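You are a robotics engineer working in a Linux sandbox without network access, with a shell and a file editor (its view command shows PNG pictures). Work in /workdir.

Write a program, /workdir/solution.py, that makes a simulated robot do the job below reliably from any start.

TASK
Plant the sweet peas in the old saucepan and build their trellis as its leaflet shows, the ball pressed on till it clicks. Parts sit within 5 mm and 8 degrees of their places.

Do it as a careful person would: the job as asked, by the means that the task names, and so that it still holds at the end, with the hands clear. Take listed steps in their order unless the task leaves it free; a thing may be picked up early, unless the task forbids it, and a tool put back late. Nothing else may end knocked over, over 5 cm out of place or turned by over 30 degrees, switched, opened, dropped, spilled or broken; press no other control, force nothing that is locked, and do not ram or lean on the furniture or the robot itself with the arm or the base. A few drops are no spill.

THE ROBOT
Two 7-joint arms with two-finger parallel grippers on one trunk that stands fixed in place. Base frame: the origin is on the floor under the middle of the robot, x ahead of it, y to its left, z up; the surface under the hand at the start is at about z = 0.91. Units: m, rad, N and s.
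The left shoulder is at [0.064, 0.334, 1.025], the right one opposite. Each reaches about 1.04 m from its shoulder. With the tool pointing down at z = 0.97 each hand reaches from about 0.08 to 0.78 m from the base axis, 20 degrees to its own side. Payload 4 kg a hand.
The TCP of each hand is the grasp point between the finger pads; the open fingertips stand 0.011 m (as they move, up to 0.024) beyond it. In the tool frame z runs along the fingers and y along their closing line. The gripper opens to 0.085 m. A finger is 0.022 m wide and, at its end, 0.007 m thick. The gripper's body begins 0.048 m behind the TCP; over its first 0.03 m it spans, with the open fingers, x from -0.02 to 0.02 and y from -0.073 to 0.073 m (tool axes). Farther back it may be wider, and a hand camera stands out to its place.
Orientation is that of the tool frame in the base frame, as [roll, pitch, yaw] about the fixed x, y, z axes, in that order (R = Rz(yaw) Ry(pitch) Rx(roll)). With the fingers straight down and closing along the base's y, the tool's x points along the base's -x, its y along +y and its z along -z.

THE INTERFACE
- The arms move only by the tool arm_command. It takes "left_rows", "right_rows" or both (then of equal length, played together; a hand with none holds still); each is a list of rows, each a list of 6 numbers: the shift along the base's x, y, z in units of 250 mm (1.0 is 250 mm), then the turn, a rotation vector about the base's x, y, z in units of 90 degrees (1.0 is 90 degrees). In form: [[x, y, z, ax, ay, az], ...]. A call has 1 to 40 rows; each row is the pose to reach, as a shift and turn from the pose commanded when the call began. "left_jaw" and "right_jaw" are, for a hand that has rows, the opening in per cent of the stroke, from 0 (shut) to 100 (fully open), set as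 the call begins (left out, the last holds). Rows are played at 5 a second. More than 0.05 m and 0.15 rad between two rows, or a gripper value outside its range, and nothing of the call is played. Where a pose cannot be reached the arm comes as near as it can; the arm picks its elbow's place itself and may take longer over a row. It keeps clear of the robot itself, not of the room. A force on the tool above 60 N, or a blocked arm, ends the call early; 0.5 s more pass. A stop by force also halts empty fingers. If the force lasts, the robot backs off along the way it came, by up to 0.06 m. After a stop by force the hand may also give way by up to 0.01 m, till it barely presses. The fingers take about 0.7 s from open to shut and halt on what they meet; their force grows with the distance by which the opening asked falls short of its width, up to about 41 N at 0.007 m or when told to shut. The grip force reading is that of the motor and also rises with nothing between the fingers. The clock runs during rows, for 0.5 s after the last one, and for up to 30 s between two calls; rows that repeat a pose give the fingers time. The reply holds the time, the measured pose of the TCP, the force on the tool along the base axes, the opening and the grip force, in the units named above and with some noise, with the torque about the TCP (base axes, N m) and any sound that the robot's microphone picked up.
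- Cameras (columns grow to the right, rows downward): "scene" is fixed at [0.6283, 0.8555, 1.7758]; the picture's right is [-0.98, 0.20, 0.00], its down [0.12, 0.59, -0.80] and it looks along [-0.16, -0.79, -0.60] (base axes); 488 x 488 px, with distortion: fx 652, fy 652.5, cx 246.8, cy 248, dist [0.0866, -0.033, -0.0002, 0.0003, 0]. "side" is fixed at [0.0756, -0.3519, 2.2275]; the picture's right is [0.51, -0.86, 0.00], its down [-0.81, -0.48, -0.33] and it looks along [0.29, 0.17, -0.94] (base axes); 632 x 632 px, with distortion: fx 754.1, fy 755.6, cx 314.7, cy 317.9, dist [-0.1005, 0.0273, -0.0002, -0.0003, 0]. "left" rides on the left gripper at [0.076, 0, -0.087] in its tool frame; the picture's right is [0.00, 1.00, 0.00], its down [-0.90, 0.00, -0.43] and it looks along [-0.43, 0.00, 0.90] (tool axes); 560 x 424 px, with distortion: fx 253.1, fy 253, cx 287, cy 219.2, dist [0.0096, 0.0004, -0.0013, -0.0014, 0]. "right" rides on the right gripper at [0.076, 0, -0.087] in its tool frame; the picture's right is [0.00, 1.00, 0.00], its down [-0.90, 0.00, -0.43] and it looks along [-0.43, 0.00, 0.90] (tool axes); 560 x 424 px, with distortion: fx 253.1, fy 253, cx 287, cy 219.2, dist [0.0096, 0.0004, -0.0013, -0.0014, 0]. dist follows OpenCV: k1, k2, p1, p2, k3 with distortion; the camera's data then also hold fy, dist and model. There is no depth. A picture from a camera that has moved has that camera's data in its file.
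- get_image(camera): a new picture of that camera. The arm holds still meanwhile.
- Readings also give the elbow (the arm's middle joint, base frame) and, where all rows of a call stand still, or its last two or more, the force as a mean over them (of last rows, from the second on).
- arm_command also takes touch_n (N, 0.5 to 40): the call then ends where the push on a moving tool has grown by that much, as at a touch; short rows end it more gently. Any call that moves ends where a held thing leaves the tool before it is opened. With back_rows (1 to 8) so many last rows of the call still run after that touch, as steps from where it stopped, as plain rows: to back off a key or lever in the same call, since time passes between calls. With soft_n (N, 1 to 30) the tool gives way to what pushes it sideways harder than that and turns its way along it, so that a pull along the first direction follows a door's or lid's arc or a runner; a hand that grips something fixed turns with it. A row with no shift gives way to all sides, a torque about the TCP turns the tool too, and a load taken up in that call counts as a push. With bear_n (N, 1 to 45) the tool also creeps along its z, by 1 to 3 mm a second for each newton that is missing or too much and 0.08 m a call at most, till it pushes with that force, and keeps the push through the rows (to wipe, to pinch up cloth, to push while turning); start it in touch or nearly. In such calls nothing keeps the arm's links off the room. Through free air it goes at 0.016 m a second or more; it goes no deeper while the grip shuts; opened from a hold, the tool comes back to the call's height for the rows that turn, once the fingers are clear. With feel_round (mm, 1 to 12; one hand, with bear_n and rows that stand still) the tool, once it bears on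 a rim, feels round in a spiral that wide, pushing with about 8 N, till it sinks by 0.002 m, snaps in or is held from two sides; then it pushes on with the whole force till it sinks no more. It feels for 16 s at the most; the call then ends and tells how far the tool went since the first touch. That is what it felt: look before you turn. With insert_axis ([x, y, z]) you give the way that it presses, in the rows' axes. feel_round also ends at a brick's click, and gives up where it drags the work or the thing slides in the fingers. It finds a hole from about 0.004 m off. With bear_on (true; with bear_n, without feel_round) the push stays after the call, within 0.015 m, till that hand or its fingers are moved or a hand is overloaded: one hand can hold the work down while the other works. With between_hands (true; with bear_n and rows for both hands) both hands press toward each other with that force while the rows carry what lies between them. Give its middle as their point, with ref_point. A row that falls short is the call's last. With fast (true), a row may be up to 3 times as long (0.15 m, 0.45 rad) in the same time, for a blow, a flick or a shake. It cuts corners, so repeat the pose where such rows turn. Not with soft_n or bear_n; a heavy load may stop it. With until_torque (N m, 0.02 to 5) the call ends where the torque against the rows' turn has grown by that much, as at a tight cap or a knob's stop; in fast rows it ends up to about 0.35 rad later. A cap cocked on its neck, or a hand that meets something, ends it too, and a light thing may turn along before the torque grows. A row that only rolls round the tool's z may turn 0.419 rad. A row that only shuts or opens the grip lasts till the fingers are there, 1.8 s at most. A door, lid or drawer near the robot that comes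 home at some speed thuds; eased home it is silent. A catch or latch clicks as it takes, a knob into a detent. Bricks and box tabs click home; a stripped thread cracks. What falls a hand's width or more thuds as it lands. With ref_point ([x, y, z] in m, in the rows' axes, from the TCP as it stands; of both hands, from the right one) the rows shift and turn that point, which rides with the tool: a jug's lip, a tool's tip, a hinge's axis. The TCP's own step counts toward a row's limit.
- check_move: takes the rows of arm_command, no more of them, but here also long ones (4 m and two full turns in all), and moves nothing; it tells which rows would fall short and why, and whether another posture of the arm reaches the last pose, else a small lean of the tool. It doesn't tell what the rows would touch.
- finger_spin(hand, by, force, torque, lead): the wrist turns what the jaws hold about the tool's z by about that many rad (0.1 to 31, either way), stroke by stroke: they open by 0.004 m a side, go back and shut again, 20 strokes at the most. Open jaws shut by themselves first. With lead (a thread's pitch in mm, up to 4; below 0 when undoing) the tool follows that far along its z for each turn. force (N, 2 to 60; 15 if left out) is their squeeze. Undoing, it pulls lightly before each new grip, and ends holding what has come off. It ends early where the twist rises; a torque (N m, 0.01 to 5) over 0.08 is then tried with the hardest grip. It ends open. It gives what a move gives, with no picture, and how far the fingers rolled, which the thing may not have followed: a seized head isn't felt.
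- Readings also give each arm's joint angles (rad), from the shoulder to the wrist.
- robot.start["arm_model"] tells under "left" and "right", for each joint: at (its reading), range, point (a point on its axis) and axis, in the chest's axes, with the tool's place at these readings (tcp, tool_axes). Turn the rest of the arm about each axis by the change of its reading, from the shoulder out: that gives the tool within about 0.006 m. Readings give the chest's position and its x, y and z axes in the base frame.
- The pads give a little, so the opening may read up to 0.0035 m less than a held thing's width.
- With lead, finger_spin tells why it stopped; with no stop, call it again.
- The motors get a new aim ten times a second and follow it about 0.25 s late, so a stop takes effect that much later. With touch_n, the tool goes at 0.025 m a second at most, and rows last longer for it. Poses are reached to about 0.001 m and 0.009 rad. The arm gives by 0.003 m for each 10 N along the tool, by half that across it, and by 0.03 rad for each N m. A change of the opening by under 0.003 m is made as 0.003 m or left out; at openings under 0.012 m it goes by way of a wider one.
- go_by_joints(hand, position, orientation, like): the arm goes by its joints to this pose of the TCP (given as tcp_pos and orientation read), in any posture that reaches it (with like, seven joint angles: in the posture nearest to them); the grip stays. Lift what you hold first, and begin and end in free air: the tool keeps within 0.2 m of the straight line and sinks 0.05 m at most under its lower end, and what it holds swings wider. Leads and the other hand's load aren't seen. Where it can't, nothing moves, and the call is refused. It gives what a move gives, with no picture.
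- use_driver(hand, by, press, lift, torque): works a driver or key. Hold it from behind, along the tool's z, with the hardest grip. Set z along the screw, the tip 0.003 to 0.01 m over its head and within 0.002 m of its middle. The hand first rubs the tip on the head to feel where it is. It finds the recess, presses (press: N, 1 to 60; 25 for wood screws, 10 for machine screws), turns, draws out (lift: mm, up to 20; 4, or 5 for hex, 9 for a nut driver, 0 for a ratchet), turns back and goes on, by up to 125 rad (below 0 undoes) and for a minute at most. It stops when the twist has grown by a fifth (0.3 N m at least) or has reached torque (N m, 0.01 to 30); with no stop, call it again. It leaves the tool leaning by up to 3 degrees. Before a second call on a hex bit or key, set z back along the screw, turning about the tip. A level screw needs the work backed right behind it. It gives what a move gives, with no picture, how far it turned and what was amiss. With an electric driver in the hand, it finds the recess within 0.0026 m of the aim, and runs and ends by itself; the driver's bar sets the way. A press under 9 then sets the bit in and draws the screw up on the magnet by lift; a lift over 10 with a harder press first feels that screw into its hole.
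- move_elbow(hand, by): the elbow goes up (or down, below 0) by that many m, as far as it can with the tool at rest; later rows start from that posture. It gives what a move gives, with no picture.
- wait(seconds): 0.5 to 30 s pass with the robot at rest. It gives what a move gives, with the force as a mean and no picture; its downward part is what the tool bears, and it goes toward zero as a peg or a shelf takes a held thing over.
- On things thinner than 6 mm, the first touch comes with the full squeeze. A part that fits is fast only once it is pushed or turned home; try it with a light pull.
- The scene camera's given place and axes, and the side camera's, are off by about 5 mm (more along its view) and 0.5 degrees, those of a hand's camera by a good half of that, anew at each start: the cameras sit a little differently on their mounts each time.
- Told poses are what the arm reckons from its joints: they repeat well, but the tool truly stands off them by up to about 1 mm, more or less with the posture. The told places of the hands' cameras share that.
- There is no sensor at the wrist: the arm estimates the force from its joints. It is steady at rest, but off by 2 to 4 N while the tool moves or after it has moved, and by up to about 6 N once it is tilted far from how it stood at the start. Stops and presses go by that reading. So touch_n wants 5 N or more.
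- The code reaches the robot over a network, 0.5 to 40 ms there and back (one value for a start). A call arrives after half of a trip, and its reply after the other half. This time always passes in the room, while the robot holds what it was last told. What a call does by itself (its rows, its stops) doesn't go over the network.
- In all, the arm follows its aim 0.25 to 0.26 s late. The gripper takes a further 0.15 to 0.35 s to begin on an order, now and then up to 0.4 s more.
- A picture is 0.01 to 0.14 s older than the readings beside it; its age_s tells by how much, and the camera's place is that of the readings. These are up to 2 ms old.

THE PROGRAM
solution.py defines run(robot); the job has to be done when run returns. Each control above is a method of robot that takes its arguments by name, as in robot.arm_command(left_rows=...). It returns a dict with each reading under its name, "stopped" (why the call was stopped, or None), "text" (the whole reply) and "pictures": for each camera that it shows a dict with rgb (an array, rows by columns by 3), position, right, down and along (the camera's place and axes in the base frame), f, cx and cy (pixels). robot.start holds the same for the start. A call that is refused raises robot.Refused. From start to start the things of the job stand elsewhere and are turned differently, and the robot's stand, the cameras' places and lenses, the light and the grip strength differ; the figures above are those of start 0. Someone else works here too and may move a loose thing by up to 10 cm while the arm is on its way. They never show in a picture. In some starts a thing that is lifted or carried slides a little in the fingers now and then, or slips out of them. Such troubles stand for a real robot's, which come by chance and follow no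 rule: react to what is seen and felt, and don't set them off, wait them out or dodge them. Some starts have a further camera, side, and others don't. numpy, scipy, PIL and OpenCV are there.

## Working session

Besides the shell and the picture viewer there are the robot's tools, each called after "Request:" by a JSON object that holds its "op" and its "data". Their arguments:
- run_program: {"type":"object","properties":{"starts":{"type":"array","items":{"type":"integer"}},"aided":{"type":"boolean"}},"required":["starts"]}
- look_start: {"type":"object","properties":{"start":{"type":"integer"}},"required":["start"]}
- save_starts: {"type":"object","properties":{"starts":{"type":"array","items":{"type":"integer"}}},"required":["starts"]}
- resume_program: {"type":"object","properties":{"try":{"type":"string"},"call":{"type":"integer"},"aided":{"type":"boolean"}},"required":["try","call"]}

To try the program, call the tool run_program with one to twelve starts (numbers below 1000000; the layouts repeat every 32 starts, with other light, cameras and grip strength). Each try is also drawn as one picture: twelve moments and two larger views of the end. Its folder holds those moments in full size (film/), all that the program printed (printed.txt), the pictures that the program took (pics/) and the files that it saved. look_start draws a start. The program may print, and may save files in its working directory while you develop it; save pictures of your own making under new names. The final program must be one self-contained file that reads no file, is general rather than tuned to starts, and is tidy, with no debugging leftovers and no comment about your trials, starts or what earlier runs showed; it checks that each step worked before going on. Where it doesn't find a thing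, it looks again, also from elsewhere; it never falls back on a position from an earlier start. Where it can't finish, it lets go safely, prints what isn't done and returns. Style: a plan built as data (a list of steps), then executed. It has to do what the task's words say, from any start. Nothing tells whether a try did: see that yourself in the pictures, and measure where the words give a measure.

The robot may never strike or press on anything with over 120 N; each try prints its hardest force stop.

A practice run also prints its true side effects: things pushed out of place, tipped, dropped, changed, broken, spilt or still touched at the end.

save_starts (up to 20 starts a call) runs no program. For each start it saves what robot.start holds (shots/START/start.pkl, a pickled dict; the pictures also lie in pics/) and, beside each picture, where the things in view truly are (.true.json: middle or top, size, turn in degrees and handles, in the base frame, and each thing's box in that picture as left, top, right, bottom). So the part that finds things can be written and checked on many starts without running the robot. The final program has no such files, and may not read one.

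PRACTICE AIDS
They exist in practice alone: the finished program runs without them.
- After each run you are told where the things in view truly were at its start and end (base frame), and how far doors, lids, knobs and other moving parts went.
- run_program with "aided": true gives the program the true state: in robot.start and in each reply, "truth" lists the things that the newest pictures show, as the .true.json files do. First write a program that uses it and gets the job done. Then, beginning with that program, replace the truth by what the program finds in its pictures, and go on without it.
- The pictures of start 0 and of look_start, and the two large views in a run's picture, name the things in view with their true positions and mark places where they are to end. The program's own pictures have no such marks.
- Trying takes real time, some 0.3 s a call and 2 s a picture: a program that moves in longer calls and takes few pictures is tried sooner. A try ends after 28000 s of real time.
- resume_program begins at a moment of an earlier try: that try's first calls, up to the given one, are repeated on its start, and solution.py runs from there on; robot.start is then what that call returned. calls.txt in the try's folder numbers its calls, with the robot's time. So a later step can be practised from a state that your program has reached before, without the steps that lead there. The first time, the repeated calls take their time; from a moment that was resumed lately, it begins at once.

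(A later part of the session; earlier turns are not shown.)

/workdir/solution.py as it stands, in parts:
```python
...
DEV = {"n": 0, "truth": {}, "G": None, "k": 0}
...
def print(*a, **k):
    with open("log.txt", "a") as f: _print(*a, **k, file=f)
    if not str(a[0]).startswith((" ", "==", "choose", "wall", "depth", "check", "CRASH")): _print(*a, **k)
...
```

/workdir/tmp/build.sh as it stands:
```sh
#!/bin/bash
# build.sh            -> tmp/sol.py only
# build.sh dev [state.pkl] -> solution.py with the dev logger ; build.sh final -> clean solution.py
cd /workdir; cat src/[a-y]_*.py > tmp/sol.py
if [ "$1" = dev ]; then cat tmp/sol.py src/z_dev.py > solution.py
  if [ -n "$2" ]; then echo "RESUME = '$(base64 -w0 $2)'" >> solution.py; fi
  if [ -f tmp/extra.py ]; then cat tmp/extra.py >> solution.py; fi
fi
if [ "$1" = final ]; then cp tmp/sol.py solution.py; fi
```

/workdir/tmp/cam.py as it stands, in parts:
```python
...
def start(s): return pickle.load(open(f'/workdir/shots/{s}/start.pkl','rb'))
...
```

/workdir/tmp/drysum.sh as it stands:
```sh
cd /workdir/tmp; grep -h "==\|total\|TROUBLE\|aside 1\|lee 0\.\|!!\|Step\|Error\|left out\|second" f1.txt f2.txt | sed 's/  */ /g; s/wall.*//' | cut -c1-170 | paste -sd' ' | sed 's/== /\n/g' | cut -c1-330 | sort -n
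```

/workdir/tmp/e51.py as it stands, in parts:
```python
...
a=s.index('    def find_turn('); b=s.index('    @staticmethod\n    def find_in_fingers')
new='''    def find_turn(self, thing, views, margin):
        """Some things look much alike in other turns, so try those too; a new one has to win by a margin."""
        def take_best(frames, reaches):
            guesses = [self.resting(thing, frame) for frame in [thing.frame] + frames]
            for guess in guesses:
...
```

```bash
cd /workdir; cat src/d_arm.py src/f_mover.py
```

```text
# ---------------------------------------------------------------- the robot's body

def fingertip(width):
    """How far the fingertips stand beyond the TCP at this opening."""
    return np.sqrt(0.0571 ** 2 - (width / 2 - 0.0049) ** 2) - 0.0325


def hand_spheres(width):
    """The gripper as spheres in the tool frame: x, y, z, radius, and the room that each should keep."""
    tip, half = fingertip(width), width / 2
    knuckle = (0.057 + 0.005 * min(width / 0.03, 1), -0.062 - 0.3 * width)
    bars = [((0, 0, -0.137), (0, 0, -0.26), 0.041), ((0, 0, -0.103), (0, 0, -0.117), 0.024),
            ((0, -0.024, -0.084), (0, 0.024, -0.084), 0.021), ((0, -0.008, -0.066), (0, 0.008, -0.066), 0.02),
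            ((0.04, 0, -0.12), (0.081, 0, -0.099), 0.008)]
    bars += [(polar(0.026, a, -0.112), polar(0.026, a + 45, -0.112), 0.014) for a in range(0, 360, 45)]
    for side in (-1, 1):
        bars += [((x, side * (half + 0.0035), tip - 0.0035), (x, side * (half + 0.0035), tip - 0.034), 0.0036)
                 for x in (-0.0075, 0, 0.0075)]
        for x in (-0.006, 0.006):
            elbow = (x, side * (half + 0.024), tip - 0.051)
            bars += [((x, side * (half + 0.008), tip - 0.012), (x, side * (half + 0.008), tip - 0.045), 0.0062),
                     ((x, side * (half + 0.012), tip - 0.048), elbow, 0.008),
                     (elbow, (x, side * knuckle[0], knuckle[1]), 0.0085),
                     ((2.1 * x, side * (half + 0.008), tip - 0.046), (2.1 * x, side * 0.013, -0.075), 0.007)]
        bars += [((0.081, side * 0.006, -0.099), (0.081, side * 0.006, -0.099), 0.018),
                 ((-0.045, side * 0.007, -0.094), (-0.045, side * 0.007, -0.11), 0.015),
                 ((0.064, side * 0.032, -0.154), (0.064, 0, -0.154), 0.019)]
    spheres = []
    for a, b, radius in bars:
        count = 1 + int(np.ceil(np.linalg.norm(np.subtract(a, b)) / (1.2 * radius)))
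        spheres += [(*p, radius, 0.4 * radius - 0.0014 if radius < 0.015 else 0.005)
                    for p in np.linspace(a, b, count)]
    return np.array(spheres)


class Arm:
    """Kinematics of one arm, for many postures at a time."""
    # spheres between two joints: the joints, the share of the way, the radius and the room to keep
    LINKS = [(1, 3, k / 8, 0.056, 0.003 * k) for k in range(2, 8)] + [(3, 5, 0, 0.072, 0.025)] \
        + [(3, 5, k / 7, 0.052, 0.025 - 0.0025 * k) for k in range(1, 7)] + [(3, 5, 1, 0.062, 0.007)]

    def __init__(self, start, hand):
        model = start["arm_model"][hand]
        chest = pose(start["chest position"], np.array(start["chest axes"]).T)
        self.zero = np.array(model["at"])
        self.low, self.high = np.array(model["range"]).T
        self.points = place(chest, model["point"])
        self.axes = unit(np.array(model["axis"]) @ chest[:3, :3].T)
        self.tool = chest @ pose(model["tcp"], Rotation.from_matrix(np.array(model["tool_axes"]).T).as_matrix())
        (tool,), (joints,), (axes,) = self.forward(np.zeros((1, 7)))
        self.signs = np.sign(axes.sum(1))
        self.upright = tool[:3, :3]
        self.shoulder = np.r_[joints[0, :2], joints[1, 2]]
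        self.column = np.array([(*self.shoulder + z * Z, 0.06, 0.04) for z in np.arange(-0.2, 0.35, 0.1)])
        self.lengths = np.diff([joints[1, 2], joints[3, 2], joints[5, 2], tool[2, 3]])

    def forward(self, q):
        """Tool poses, joint places and joint axes."""
        frames = np.tile(np.eye(4), (len(q), 1, 1))
        joints, axes = np.empty((len(q), 7, 3)), np.empty((len(q), 7, 3))
        for i in range(7):
            rotation = frames[:, :3, :3]
            joints[:, i] = rotation @ self.points[i] + frames[:, :3, 3]
            axes[:, i] = rotation @ self.axes[i]
            frames[:, :3, :3] = rotation @ turns(self.axes[i], q[:, i] - self.zero[i])
            frames[:, :3, 3] = joints[:, i] - frames[:, :3, :3] @ self.points[i]
        return frames @ self.tool, joints, axes

    @staticmethod
    def jacobian(tools, joints, axes):
        return np.concatenate([np.cross(axes, tools[:, None, :3, 3] - joints), axes], 2)

    def steadiness(self, q):
        """How far the postures are from singular ones, in which the arm jerks; it counts like a room to spare."""
        jacobian = self.jacobian(*self.forward(q)) / np.repeat([0.3, 1], 3)
        return (np.linalg.svd(jacobian, compute_uv=False)[:, -1] - 0.06) / 4

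    def follow(self, q, goal, rounds=3):
        """The nearest postures that put the tool at a pose close by, and which of them get there."""
        for k in range(rounds + 1):
            tools, joints, axes = self.forward(q)
            d = goal[:3, :3] @ tools[:, :3, :3].transpose(0, 2, 1)
            miss = np.c_[goal[:3, 3] - tools[:, :3, 3], (d - d.transpose(0, 2, 1))[:, [2, 0, 1], [1, 2, 0]] / 2]
            if k == rounds:
                return q, np.abs(miss).max(1) < 0.002
            jacobian = self.jacobian(tools, joints, axes)
            square = jacobian.transpose(0, 2, 1) @ jacobian + 1e-5 * np.eye(6)
            q = q + (jacobian @ np.linalg.solve(square, miss[..., None]))[..., 0]

    def postures(self, goal):
        """Postures with the elbow up that reach a pose."""
        upper, fore, hand = self.lengths
        reach = goal[:3, 3] - hand * goal[:3, 2] - self.shoulder
        distance = np.linalg.norm(reach)
        if not 0.24 < distance < upper + fore - 0.004:
            return np.zeros((0, 7))
        along = reach / distance
        up = unit(Z - along * along[2])
        part = (distance ** 2 + upper ** 2 - fore ** 2) / (2 * distance)
        swivel = turns(along, np.radians(np.arange(-72, 73, 9))) @ up
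        elbow = part * along + np.sqrt(upper ** 2 - part ** 2) * swivel
        found = []
        for s2, s6 in product((1, -1), repeat=2):
            q1, q2 = np.arctan2(s2 * elbow[:, 1], s2 * elbow[:, 0]), s2 * np.arccos(elbow[:, 2] / upper)
            frames = turns(Z, q1) @ turns(Y, q2)
            forearm = np.einsum("nji,nj->ni", frames, unit(reach - elbow))
            q3, q4 = np.arctan2(forearm[:, 1], forearm[:, 0]), np.arccos(forearm[:, 2])
            m = (frames @ turns(Z, q3) @ turns(Y, q4)).transpose(0, 2, 1) @ goal[:3, :3] @ self.upright.T
            found.append(np.c_[q1, q2, q3, q4, np.arctan2(s6 * m[:, 1, 2], s6 * m[:, 0, 2]),
                               s6 * np.arccos(np.clip(m[:, 2, 2], -1, 1)),
                               np.arctan2(s6 * m[:, 2, 1], -s6 * m[:, 2, 0])] * self.signs)
        q, reached = self.follow(np.vstack(found), goal, 4)
        return q[reached & (self.slack(q) > 0.05)]

    def slack(self, q):
        """How far (rad) the postures are from a joint's end, or from a stretched elbow."""
        return np.minimum(np.minimum(q - self.low, self.high - q).min(-1), q[..., 3] - 0.3)

    def link_spheres(self, joints):
        """Upper arm and forearm as spheres, like hand_spheres but in the base frame."""
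        a, b, share, radius, room = (np.array(column) for column in zip(*self.LINKS))
        centres = joints[:, a] + share[:, None] * (joints[:, b] - joints[:, a])
        return np.dstack([centres, np.broadcast_to(np.c_[radius, room], (len(joints), len(a), 2))])

    def spheres(self, q, at_tool):
        tools, joints, _ = self.forward(q)
        return np.concatenate([self.link_spheres(joints), carry(tools, at_tool)], 1)


def carry(tools, spheres):
    """Spheres of the tool frame at each of these tool poses."""
    result = np.tile(spheres, (len(tools), 1, 1))
    result[..., :3] = spheres[:, :3] @ tools[:, :3, :3].transpose(0, 2, 1) + tools[:, None, :3, 3]
    return result


# ---------------------------------------------------------------- moving

STROKE = 0.085
CAMERA = np.array([0.076, 0, -0.087])
LEVERS = np.array([0.7, 0.8, 0.55, 0.6, 0.3, 0.33, 0.12])    # how far each joint swings the hand, per rad
MARGIN = 0.01                                                # kept to spare on free paths
HAND_BULK = np.array([(0, 0, z, 0.046, 0.008) for z in (-0.12, -0.17, -0.22, -0.27)]
                     + [(0, y, z, r, 0.008) for z, r in ((-0.065, 0.04), (-0.012, 0.034)) for y in (-0.036, 0.036)]
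                     + [(0.072, 0, -0.1, 0.034, 0.008), (0.055, 0, -0.155, 0.052, 0.008)])
NO_LOAD = np.zeros((0, 5))


def other(hand):
    return HANDS[hand == "left"]


def travel(a, b):
    return np.linalg.norm((a - b) * (LEVERS + 0.2), axis=-1)


def load_spheres(shape, in_tool):
    points = place(in_tool, shape.sparse)
    return np.c_[points, np.full((len(points), 2), (0.004, 0.006))]


def along(tools, spacing):
    """Tool poses on the straight ways between these, no farther apart than the spacing."""
    result = [tools[0]]
    for a, b in zip(tools, tools[1:]):
        count = int(np.linalg.norm(difference(a, b) * (1, 1, 1, 0.2, 0.2, 0.2)) / spacing) + 1
        result += [between(a, b, (k + 1) / count) for k in range(count)]
    return np.array(result)


class Pathfinder:
    """Grows two trees of free ways in joint space till they meet, then straightens the path."""

    def __init__(self, arm, allowed, random):
        self.arm, self.allowed, self.random = arm, allowed, random

    @staticmethod
    def steps(a, b):
        return np.linspace(a, b, int(np.abs(b - a) @ LEVERS / 0.025) + 2)[1:]

    def free(self, a, b):
        postures = self.steps(a, b)
        return all(self.allowed(postures[k::4]).all() for k in (1, 3, 0, 2) if k < len(postures))

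    def extend(self, tree, aim, branch=None):
        """Grow a branch (the nearest, if none is given) toward an aim; returns it, or None if it is stuck."""
        branch = branch or tree[travel(np.array([b[-1] for b in tree]), aim).argmin()]
        postures = self.steps(branch[-1], aim)
        for first in range(0, len(postures), 6):
            good = self.allowed(postures[first:first + 6])
            if not good.all():
                postures = postures[:int(0.75 * (first + good.argmin()))]
                break
        if len(postures):
            tree.append(branch + [postures[-1]])
            return tree[-1]
        return None

    def sprout(self, end):
        """A tree that begins with the straight ways out of a tight spot."""
        tree, tool = [[end]], self.arm.forward(end[None])[0][0]
        for way in (Z, -tool[:3, 2], Z - tool[:3, 2], Z - X, Z + Y - X):
            branch = [end]
            for distance in (0.03, 0.07, 0.12, 0.18, 0.25):
                (aim,), (reached,) = self.arm.follow(branch[-1][None], shifted(tool, distance * unit(way)))
                branch = reached and self.arm.slack(aim) > 0.04 and self.extend(tree, aim, branch)
                if not branch or (branch[-1] != aim).any():
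                    break
        return tree

    def between(self, start, goal):
        if self.free(start, goal):
            return [start, goal]
        trees = [self.sprout(start), self.sprout(goal)]
        for attempt in range(500):
            tree, facing = trees[attempt % 2], trees[1 - attempt % 2]
            near = tree[self.random.integers(len(tree))][-1]
            near = near + self.random.random() ** 2 * (facing[0][0] - near)
            aim = near + self.random.normal(0, self.random.uniform(0.05, 0.3 + attempt / 500), 7) * (1 - LEVERS / 2)
            branch = self.extend(tree, np.clip(aim, self.arm.low + 0.06, self.arm.high - 0.06))
            answer = branch and self.extend(facing, branch[-1])
            if answer and (answer[-1] == branch[-1]).all():
                path = branch + answer[-2::-1]
                return self.straighten(path[::-1] if attempt % 2 else path)
        return None

    def straighten(self, path):
        for _ in range(3):
            short = [0]
            while short[-1] < len(path) - 1:
                short.append(next(k for k in range(len(path) - 1, short[-1], -1)
                                  if k == short[-1] + 1 or self.free(path[short[-1]], path[k])))
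            path = [path[k] for k in short]
            for k in range(1, len(path) - 1):
                legs = travel(np.array(path[k - 1:k + 1]), np.array(path[k:k + 2]))
                straight = path[k - 1] + legs[0] / legs.sum() * (path[k + 1] - path[k - 1])
                for share in [0.5, 0.25] + [0.7 * joint for joint in np.eye(7)]:
                    nearer = path[k] + share * (straight - path[k])
                    worthwhile = travel(nearer, path[k]) > 0.04
                    if worthwhile and self.free(path[k - 1], nearer) and self.free(nearer, path[k + 1]):
                        path[k] = nearer
        return path


class Mover:
    """The robot's readings, cameras and moves."""

    def __init__(self, robot, room):
        self.robot, self.room, self.readings = robot, room, robot.start
        self.arms = {hand: Arm(robot.start, hand) for hand in HANDS}
        self.mounts = {hand: np.eye(4) for hand in HANDS}
        self.loads = {hand: NO_LOAD for hand in HANDS}
        self.least_widths = {hand: 0.0 for hand in HANDS}
        self.snapped = False
        self.random = np.random.default_rng(0)

    def tool(self, hand):
        rotation = Rotation.from_euler("xyz", self.readings[hand + "_orientation"]).as_matrix()
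        return pose(self.readings[hand + "_tcp_pos"], rotation)

    def posture(self, hand):
        return np.array(self.readings[hand + "_joint angles"])

    def width(self, hand):
        return float(np.clip(self.readings[hand + "_width"], 0, STROKE))

    def body(self, hand):
        return self.arms[hand].spheres(self.posture(hand)[None], hand_spheres(self.width(hand)))[0]

    def bulk(self, hand, postures=None):
        """The arm as a few large spheres, now or in each of these postures."""
        postures = self.posture(hand)[None] if postures is None else postures
        return self.arms[hand].spheres(postures, np.vstack([HAND_BULK, self.loads[hand][::6] + (0, 0, 0, 0.01, 0)]))

    def view(self, hand):
        picture = self.robot.get_image(camera=hand)["pictures"][hand]
        return View(picture, hand, self.mounts[hand], np.vstack([self.body(h) for h in HANDS]))

    def take_load(self, hand, spheres):
        self.loads[hand] = spheres
        self.least_widths[hand] = max(self.width(hand) - 0.006, self.width(hand) / 3) if len(spheres) else 0.0

    def call(self, control, **arguments):
        """Use a control of the robot; returns why it was stopped, if it was."""
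        try:
            self.readings = getattr(self.robot, control)(**arguments)
        except self.robot.Refused as refusal:
            raise NoRoom(f"the robot refused a move: {refusal}") from refusal
        self.snapped |= bool(re.search("heard:.*(snap|click)", self.readings["text"]))
        for hand in HANDS:
            if len(self.loads[hand]) and ("left the tool" in (self.readings["stopped"] or "")
                                          or self.width(hand) < self.least_widths[hand]):
                self.take_load(hand, NO_LOAD)
                raise Slipped(f"the part slipped out of the {hand} hand")
        return self.readings["stopped"]

    def jaw(self, hand, width):
        opening = float(np.clip(100 * width / STROKE, 0, 100))
        return self.call("arm_command", **{hand + "_rows": [[0.0] * 6], hand + "_jaw": opening})

    def line(self, hand, goal, speed=0.1, **options):
        """Move straight; returns why the move was stopped, if it was."""
        step = difference(self.tool(hand), goal)
        count = int(min(max(np.linalg.norm(step[:3]) / (0.2 * speed), np.linalg.norm(step[3:]) / 0.1), 39)) + 1
        rows = np.outer(np.arange(1, count + 1) / count, step / np.repeat([0.25, np.pi / 2], 3))
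        return self.call("arm_command", **{hand + "_rows": rows.tolist()}, **options)

    def feel(self, hand, goal, speed, force=6):
        """Go to a pose unless something bears against it, through a passing rub; returns the way that is left."""
        left = np.inf
        for _ in range(6):
            touched = self.line(hand, goal, speed, touch_n=force)
            left, before = np.linalg.norm(difference(self.tool(hand), goal)[:3]), left
            if not touched:
                return 0.0
            if left < 0.002 or left > before - 0.001:
                break
        return left

    def rise(self, hand, height):
        """Go straight up toward a height, as far as the arm and the room allow."""
        arm, start, posture = self.arms[hand], self.tool(hand), self.posture(hand)[None]
        at_tool = np.vstack([hand_spheres(self.width(hand)), self.loads[hand]])
        others, goal = np.vstack([self.bulk(other(hand))[0], MAST]), start

        def spare(q):
            return np.r_[self.room.gap(arm.spheres(q, at_tool)), apart(self.bulk(hand, q), others), arm.steadiness(q)]

        least = np.minimum(spare(posture), 0) - 0.002
        while goal[2, 3] < height:
            posture, (reached,) = arm.follow(posture, shifted(goal, 0.01 * Z))
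            if not reached or arm.slack(posture) < 0.03 or (spare(posture) < least).any():
                break
            goal = shifted(goal, 0.01 * Z)
        if goal is not start:
            self.line(hand, goal)

    def routes(self, hand, tools, margin=0.0):
        """Arm postures along straight moves through these tool poses: (postures, room to spare)."""
        arm = self.arms[hand]
        tools = along(tools, 0.04)
        route = arm.postures(tools[0])[:, None]
        if apart(carry(tools, HAND_BULK), arm.column[:4]).min() < margin:
            route = route[:0]
        for tool in tools[1:]:
            if len(route):
                q, reached = arm.follow(route[:, -1], tool)
                route = np.concatenate([route, q[:, None]], 1)[reached & (arm.slack(q) > 0.05)]
        if not len(route):
            return route, np.zeros(0)
        links = arm.link_spheres(arm.forward(route.reshape(-1, 7))[1])
        fixed = np.vstack([MAST, self.arms[other(hand)].column])
        spare = np.minimum(self.room.gap(links), apart(links, fixed)).reshape(route.shape[:2]).min(1)
        ease = np.minimum(0.15 * arm.slack(route), 0.1 * np.abs(route[..., 5])).min(1)    # a straight wrist is unsteady
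        return route[spare > margin], np.minimum(spare, ease)[spare > margin]

    def path(self, hand, goal):
        """Postures from here to a goal, with free and straight ways between them in joint space."""
        arm, load = self.arms[hand], self.loads[hand]
        at_tool = np.vstack([hand_spheres(self.width(hand)), load])
        others = np.vstack([self.bulk(other(hand))[0], MAST])

        def spare(postures):
            """Room to the things and the robot; the hand stays off the table, and a load low over it."""
            spheres, bulk = arm.spheres(postures, at_tool), self.bulk(hand, postures)
            gaps = np.minimum.reduceat(self.room.gaps(spheres), (0, len(arm.LINKS)), 1)    # the arm's and the hand's
            robot = np.minimum(apart(bulk, others), apart(bulk[:, len(arm.LINKS):], arm.column[:4]))
            lowest = (spheres[..., 2] - spheres[..., 3])[:, len(arm.LINKS):].min(1)
            x, _, z = spheres[:, -len(load):, :3].mean(1).T
            return np.c_[gaps, robot, arm.steadiness(postures) + unsteady, lowest - TABLE - 0.07,
                         np.minimum(x - front, TABLE + 0.52 - z) if len(load) else np.ones(len(x))]

        def allowed(postures):
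            """Near an end that is itself tight, less room is asked for."""
            gained = widening * np.abs(postures[:, None] - ends) @ LEVERS
            return (spare(postures) > np.minimum((at_ends + gained[..., None]).min(1), MARGIN)).all(1)

        ends = np.array([self.posture(hand), goal])
        for widening, inset, unsteady in ((0.06, 0.06, 0), (0.06, 0.06, 1), (0.02, 0.02, 1), (0.008, -0.06, 1)):
            front = self.room.back - TABLE_DEPTH + inset
            at_ends = spare(ends) - (0.002, 0.002, 0.002, 0.002, 0.01, 0.02)
            path = Pathfinder(arm, allowed, self.random).between(*ends)
            if path:
                return path
        return None

    def swing(self, hand, start, goal):
        """Go by the joints, in nearly straight pieces: round a long bend the robot would choose a way of its own."""
        postures, largest = np.linspace(start, goal, 5), np.abs(goal - start).max()
        if largest < 0.003:
            return
        tools = self.arms[hand].forward(postures)[0]
        straight = carry(between(tools[0], tools[-1], 0.5)[None], HAND_BULK)
        bend = np.linalg.norm(carry(tools[2:3], HAND_BULK) - straight, axis=2).max()
        if bend < 0.008 + max(self.room.gap(self.bulk(hand, postures)).min(), 0) / 2 and largest < 0.8:
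            with warnings.catch_warnings():
                warnings.filterwarnings("ignore", "Gimbal lock")
                orientation = Rotation.from_matrix(tools[-1, :3, :3]).as_euler("xyz").tolist()
            try:
                stopped = self.call("go_by_joints", hand=hand, position=tools[-1, :3, 3].tolist(),
                                    orientation=orientation, like=goal.tolist())
            except NoRoom:
                stopped = largest < 0.15 and self.line(hand, tools[-1])
            if stopped:
                raise Trouble(f"the {hand} arm was {stopped}")
            if largest < 0.15 or np.abs(difference(self.tool(hand), tools[-1])).max() < 0.03:
                return
        halts = start + np.outer((0.5, 0.4, 0.6, 0.3, 0.7), goal - start)
        halt = halts[np.minimum(self.arms[hand].steadiness(halts), MARGIN).argmax()]
        self.swing(hand, start, halt)
        self.swing(hand, halt, goal)

    def go(self, hand, route, may_ask=True, lookout=lambda: None):
        """Go to the first posture of a route, with a lookout before each leg; the other arm makes way for all of it."""
        sweep = np.vstack(self.bulk(hand, route))
        if apart(self.bulk(other(hand)), sweep) < MARGIN and may_ask:
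            self.make_way(other(hand), sweep)
        path = self.path(hand, route[0])
        if path is None and may_ask:
            self.make_way(other(hand), np.vstack(self.bulk(hand, np.linspace(self.posture(hand), route[0], 6))))
            path = self.path(hand, route[0])
        if path is None:
            raise NoRoom(f"no free way for the {hand} arm")
        for start, goal in zip(path, path[1:]):
            lookout()
            self.swing(hand, start, goal)

    def take_up(self, hand, options, sweep=NO_LOAD, may_ask=False):
        """Go to one of these (cost, tool pose), the cheapest with the way there counted in."""
        at_tool = np.vstack([hand_spheres(self.width(hand)), self.loads[hand]])
        others = np.vstack([MAST, sweep] + ([] if may_ask else [self.bulk(other(hand))[0]]))
        found, count = [], 0
        for cost, tool in options:
            if apart(carry(tool[None], HAND_BULK), others) > MARGIN \
                    and self.room.gap(carry(tool[None], at_tool)) > 1.5 * MARGIN:
                routes, spare = self.routes(hand, [tool], MARGIN)
                if len(routes):
                    clear = np.minimum(apart(self.bulk(hand, routes[:, 0]), others),
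                                       self.arms[hand].steadiness(routes[:, 0]) + MARGIN / 2)
                    costs = cost + travel(routes[:, 0], self.posture(hand)) - 20 * np.minimum(spare, clear)
                    if clear.max() > 1.5 * MARGIN:
                        best = np.where(clear > 1.5 * MARGIN, costs, np.inf).argmin()
                        found.append((costs[best], routes[best]))
                        count += 1
            if count == 40:
                break
        for _, route in sorted(found, key=lambda option: option[0])[:3]:
            try:
                return self.go(hand, route, may_ask)
            except NoRoom:
                continue
        raise NoRoom(f"no free place for the {hand} hand")

    def make_way(self, hand, sweep):
        side, here = SIDES[hand], self.tool(hand)
        tools = [shifted(pointing(azimuth, tilt, above), (x, side * y, z)) for x, y, z, azimuth, tilt, above
                 in product((0.24, 0.33), (0.2, 0.3, 0.4), np.arange(1.12, 1.7, 0.12), (-40, 0, 40), (15, 60), (0, 1))]
        tools += [shifted(here, (-x, side * y, z)) for x, y, z in product((0, 0.06, 0.12), repeat=3)]
        options = [(np.linalg.norm(difference(here, tool) * (2, 2, 2, 0.5, 0.5, 0.5)), tool) for tool in tools]
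        options.sort(key=lambda option: option[0])
        try:
            self.take_up(hand, options, sweep + (0, 0, 0, 0.03, 0))
        except NoRoom:
            self.take_up(hand, options, sweep)

    def rise_clear(self, hand):
        """Lift a hand above all that may stand on the table, with a free choice of the arm's posture."""
        tool = self.tool(hand)
        rises = [(x, SIDES[hand] * y, max(self.room.floor + 0.05 - tool[2, 3], 0))
                 for x, y in product((0, -0.03, 0.03), repeat=2)]
        self.take_up(hand, [(20 * np.hypot(*rise[:2]), shifted(tool @ turn(Y, -tilt), rise))
                            for rise, tilt in product(rises, (20, 35))], may_ask=True)

    def park(self, hand):
        """Take a hand well clear of everything."""
        things = [np.c_[place(t.frame, t.shape.sparse[::10]), np.full((len(t.shape.sparse[::10]), 2), (0.05, 0))]
                  for t in self.room.things if t.frame is not None]
        if things and apart(self.bulk(hand), np.vstack(things)) < 0:
            self.make_way(hand, np.vstack(things))

    def watch(self, hand, points, distance, dislike, ignore=()):
        """A list with a view of these points, by the other hand if this one is full; empty if it can't get there."""
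        hand = other(hand) if len(self.loads[hand]) else hand
        try:
            self.aim_camera(hand, points, distance, dislike, ignore=ignore, may_ask=not len(self.loads[other(hand)]))
        except Slipped:
            raise
        except Trouble as trouble:
            print(f"One look is left out: {trouble}.")
            return []
        return [self.view(hand)]

    def aim_camera(self, hand, points, distance, dislike, sweep=NO_LOAD, ignore=(), may_ask=False):
        """Turn a camera on these points from a direction that is little disliked and that nothing blocks."""
        points = np.reshape(points, (-1, 3))
        middle = (points.min(0) + points.max(0)) / 2
        blocking = self.bulk(other(hand))[0, :0 if may_ask else None] if sweep is NO_LOAD else self.body(other(hand))
        here = self.tool(hand)
        options = []
        for azimuth, elevation, farther in product(range(0, 360, 15), range(-5, 71, 15), (1, 1.3, 1.7)):
            toward = polar(np.cos(np.radians(elevation)), azimuth, np.sin(np.radians(elevation)))
            eye = middle + farther * distance * toward
            if np.linalg.norm(eye - self.arms[hand].shoulder) > 0.9 or dislike(azimuth, elevation) > 10:
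                continue
            hidden = 1 - self.room.in_sight(eye, points, np.vstack([blocking, MAST]), ignore).mean()
            for roll in range(0, 360, 90):
                tool = pointing(azimuth + 180, 90 - elevation, False) @ turn(Z, roll) @ turn(Y, 10)
                tool = shifted(tool, eye - place(tool, CAMERA))
                cost = dislike(azimuth, elevation) + 8 * hidden + 3 * (farther - 1)
                options.append((cost + 0.3 * np.linalg.norm(difference(here, tool)[3:]), tool))
        self.take_up(hand, sorted(options, key=lambda option: option[0]), sweep, may_ask)
```

```bash
cd /workdir; ps aux | grep -c "fake.py"; grep -c "total" tmp/f1.txt tmp/f2.txt; bash tmp/drysum.sh | cut -c1-200
```

```text
3
tmp/f1.txt:6
tmp/f2.txt:5

0  stand the label in its slot [right aside 0 lee 0.004 w 0.016 tilt 50 cost 1.5] cpu 154.8 sim 47 calls 32 total sim 474 sv 0.012 ex -0.10 0 
1  slide on the blue hoop [left aside 1 lee 0 w 0.007 tilt 40 cost 1.0] [right aside 0 lee 0 w 0.0244 tilt 50 cost 0.0] cpu 261.6 sim 71 calls 45 total sim 488 sv 0.043 ex -0.11 0 
2  slide on the blue hoop [left aside 0 lee 0.002 w 0.0244 tilt 40 cost 0.8] cpu 27.7 sim 48 calls 25 total sim 512 sv 0.09 ex -0.13 0 
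3  total sim 498 sv 0.007 ex -0.07 0 
4  total sim 471 sv 0.101 ex -0.12 0 
5  total sim 469 sv 0.095 ex -0.12 0 
6  total sim 449 sv 0.006 ex -0.10 0 
7  total sim 448 sv 0.007 ex -0.12 0 
8  total sim 456 sv 0.022 ex -0.11 0 
9  total sim 483 sv 0.01 ex -0.12 0 
10  total sim 477 sv 0.101 ex -0.11 0 
11 
12  
```

```bash
cd /workdir; python - <<'E'
import re,glob
p='src/b_shapes.py'; s=open(p).read(); open(p,'w').write(s.rstrip('\n')+'\n')
E
bash tmp/build.sh final; grep -c "DEV ONLY" solution.py; awk 'length>120{print FNR}' solution.py; grep -n "open(\|pickle\|truth\|np.save\|imwrite\|np.load" solution.py
python - <<'E'
import ast,re,collections
s=open('/workdir/solution.py').read()
print('triple blanks',[s[:m.start()].count('\n')+1 for m in re.finditer(r'\n\n\n\n',s)])
t=ast.parse(s)
names=collections.Counter(re.findall(r'[A-Za-z_]\w*',s))
defs=[]
for n in ast.walk(t):
    if isinstance(n,(ast.FunctionDef,ast.ClassDef)): defs.append(n.name)
for n in t.body:
    if isinstance(n,ast.Assign):
        for x in ast.walk(n.targets[0]):
            if isinstance(x,ast.Name): defs.append(x.id)
    if isinstance(n,(ast.Import,ast.ImportFrom)):
        defs+= [a.asname or a.name for a in n.names]
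print('unused',[d for d in defs if names[d]<2])
E
python -m pyflakes solution.py 2>&1 | head; wc -l solution.py; md5sum solution.py; cp solution.py tmp/final_065.py; cp -r src tmp/src_065
```

```text
0
triple blanks []
unused ['run', '__post_init__']
python3.13: No module named pyflakes
2137 solution.py
3d97447630d258194e55278e6c5e7bd5  solution.py
```

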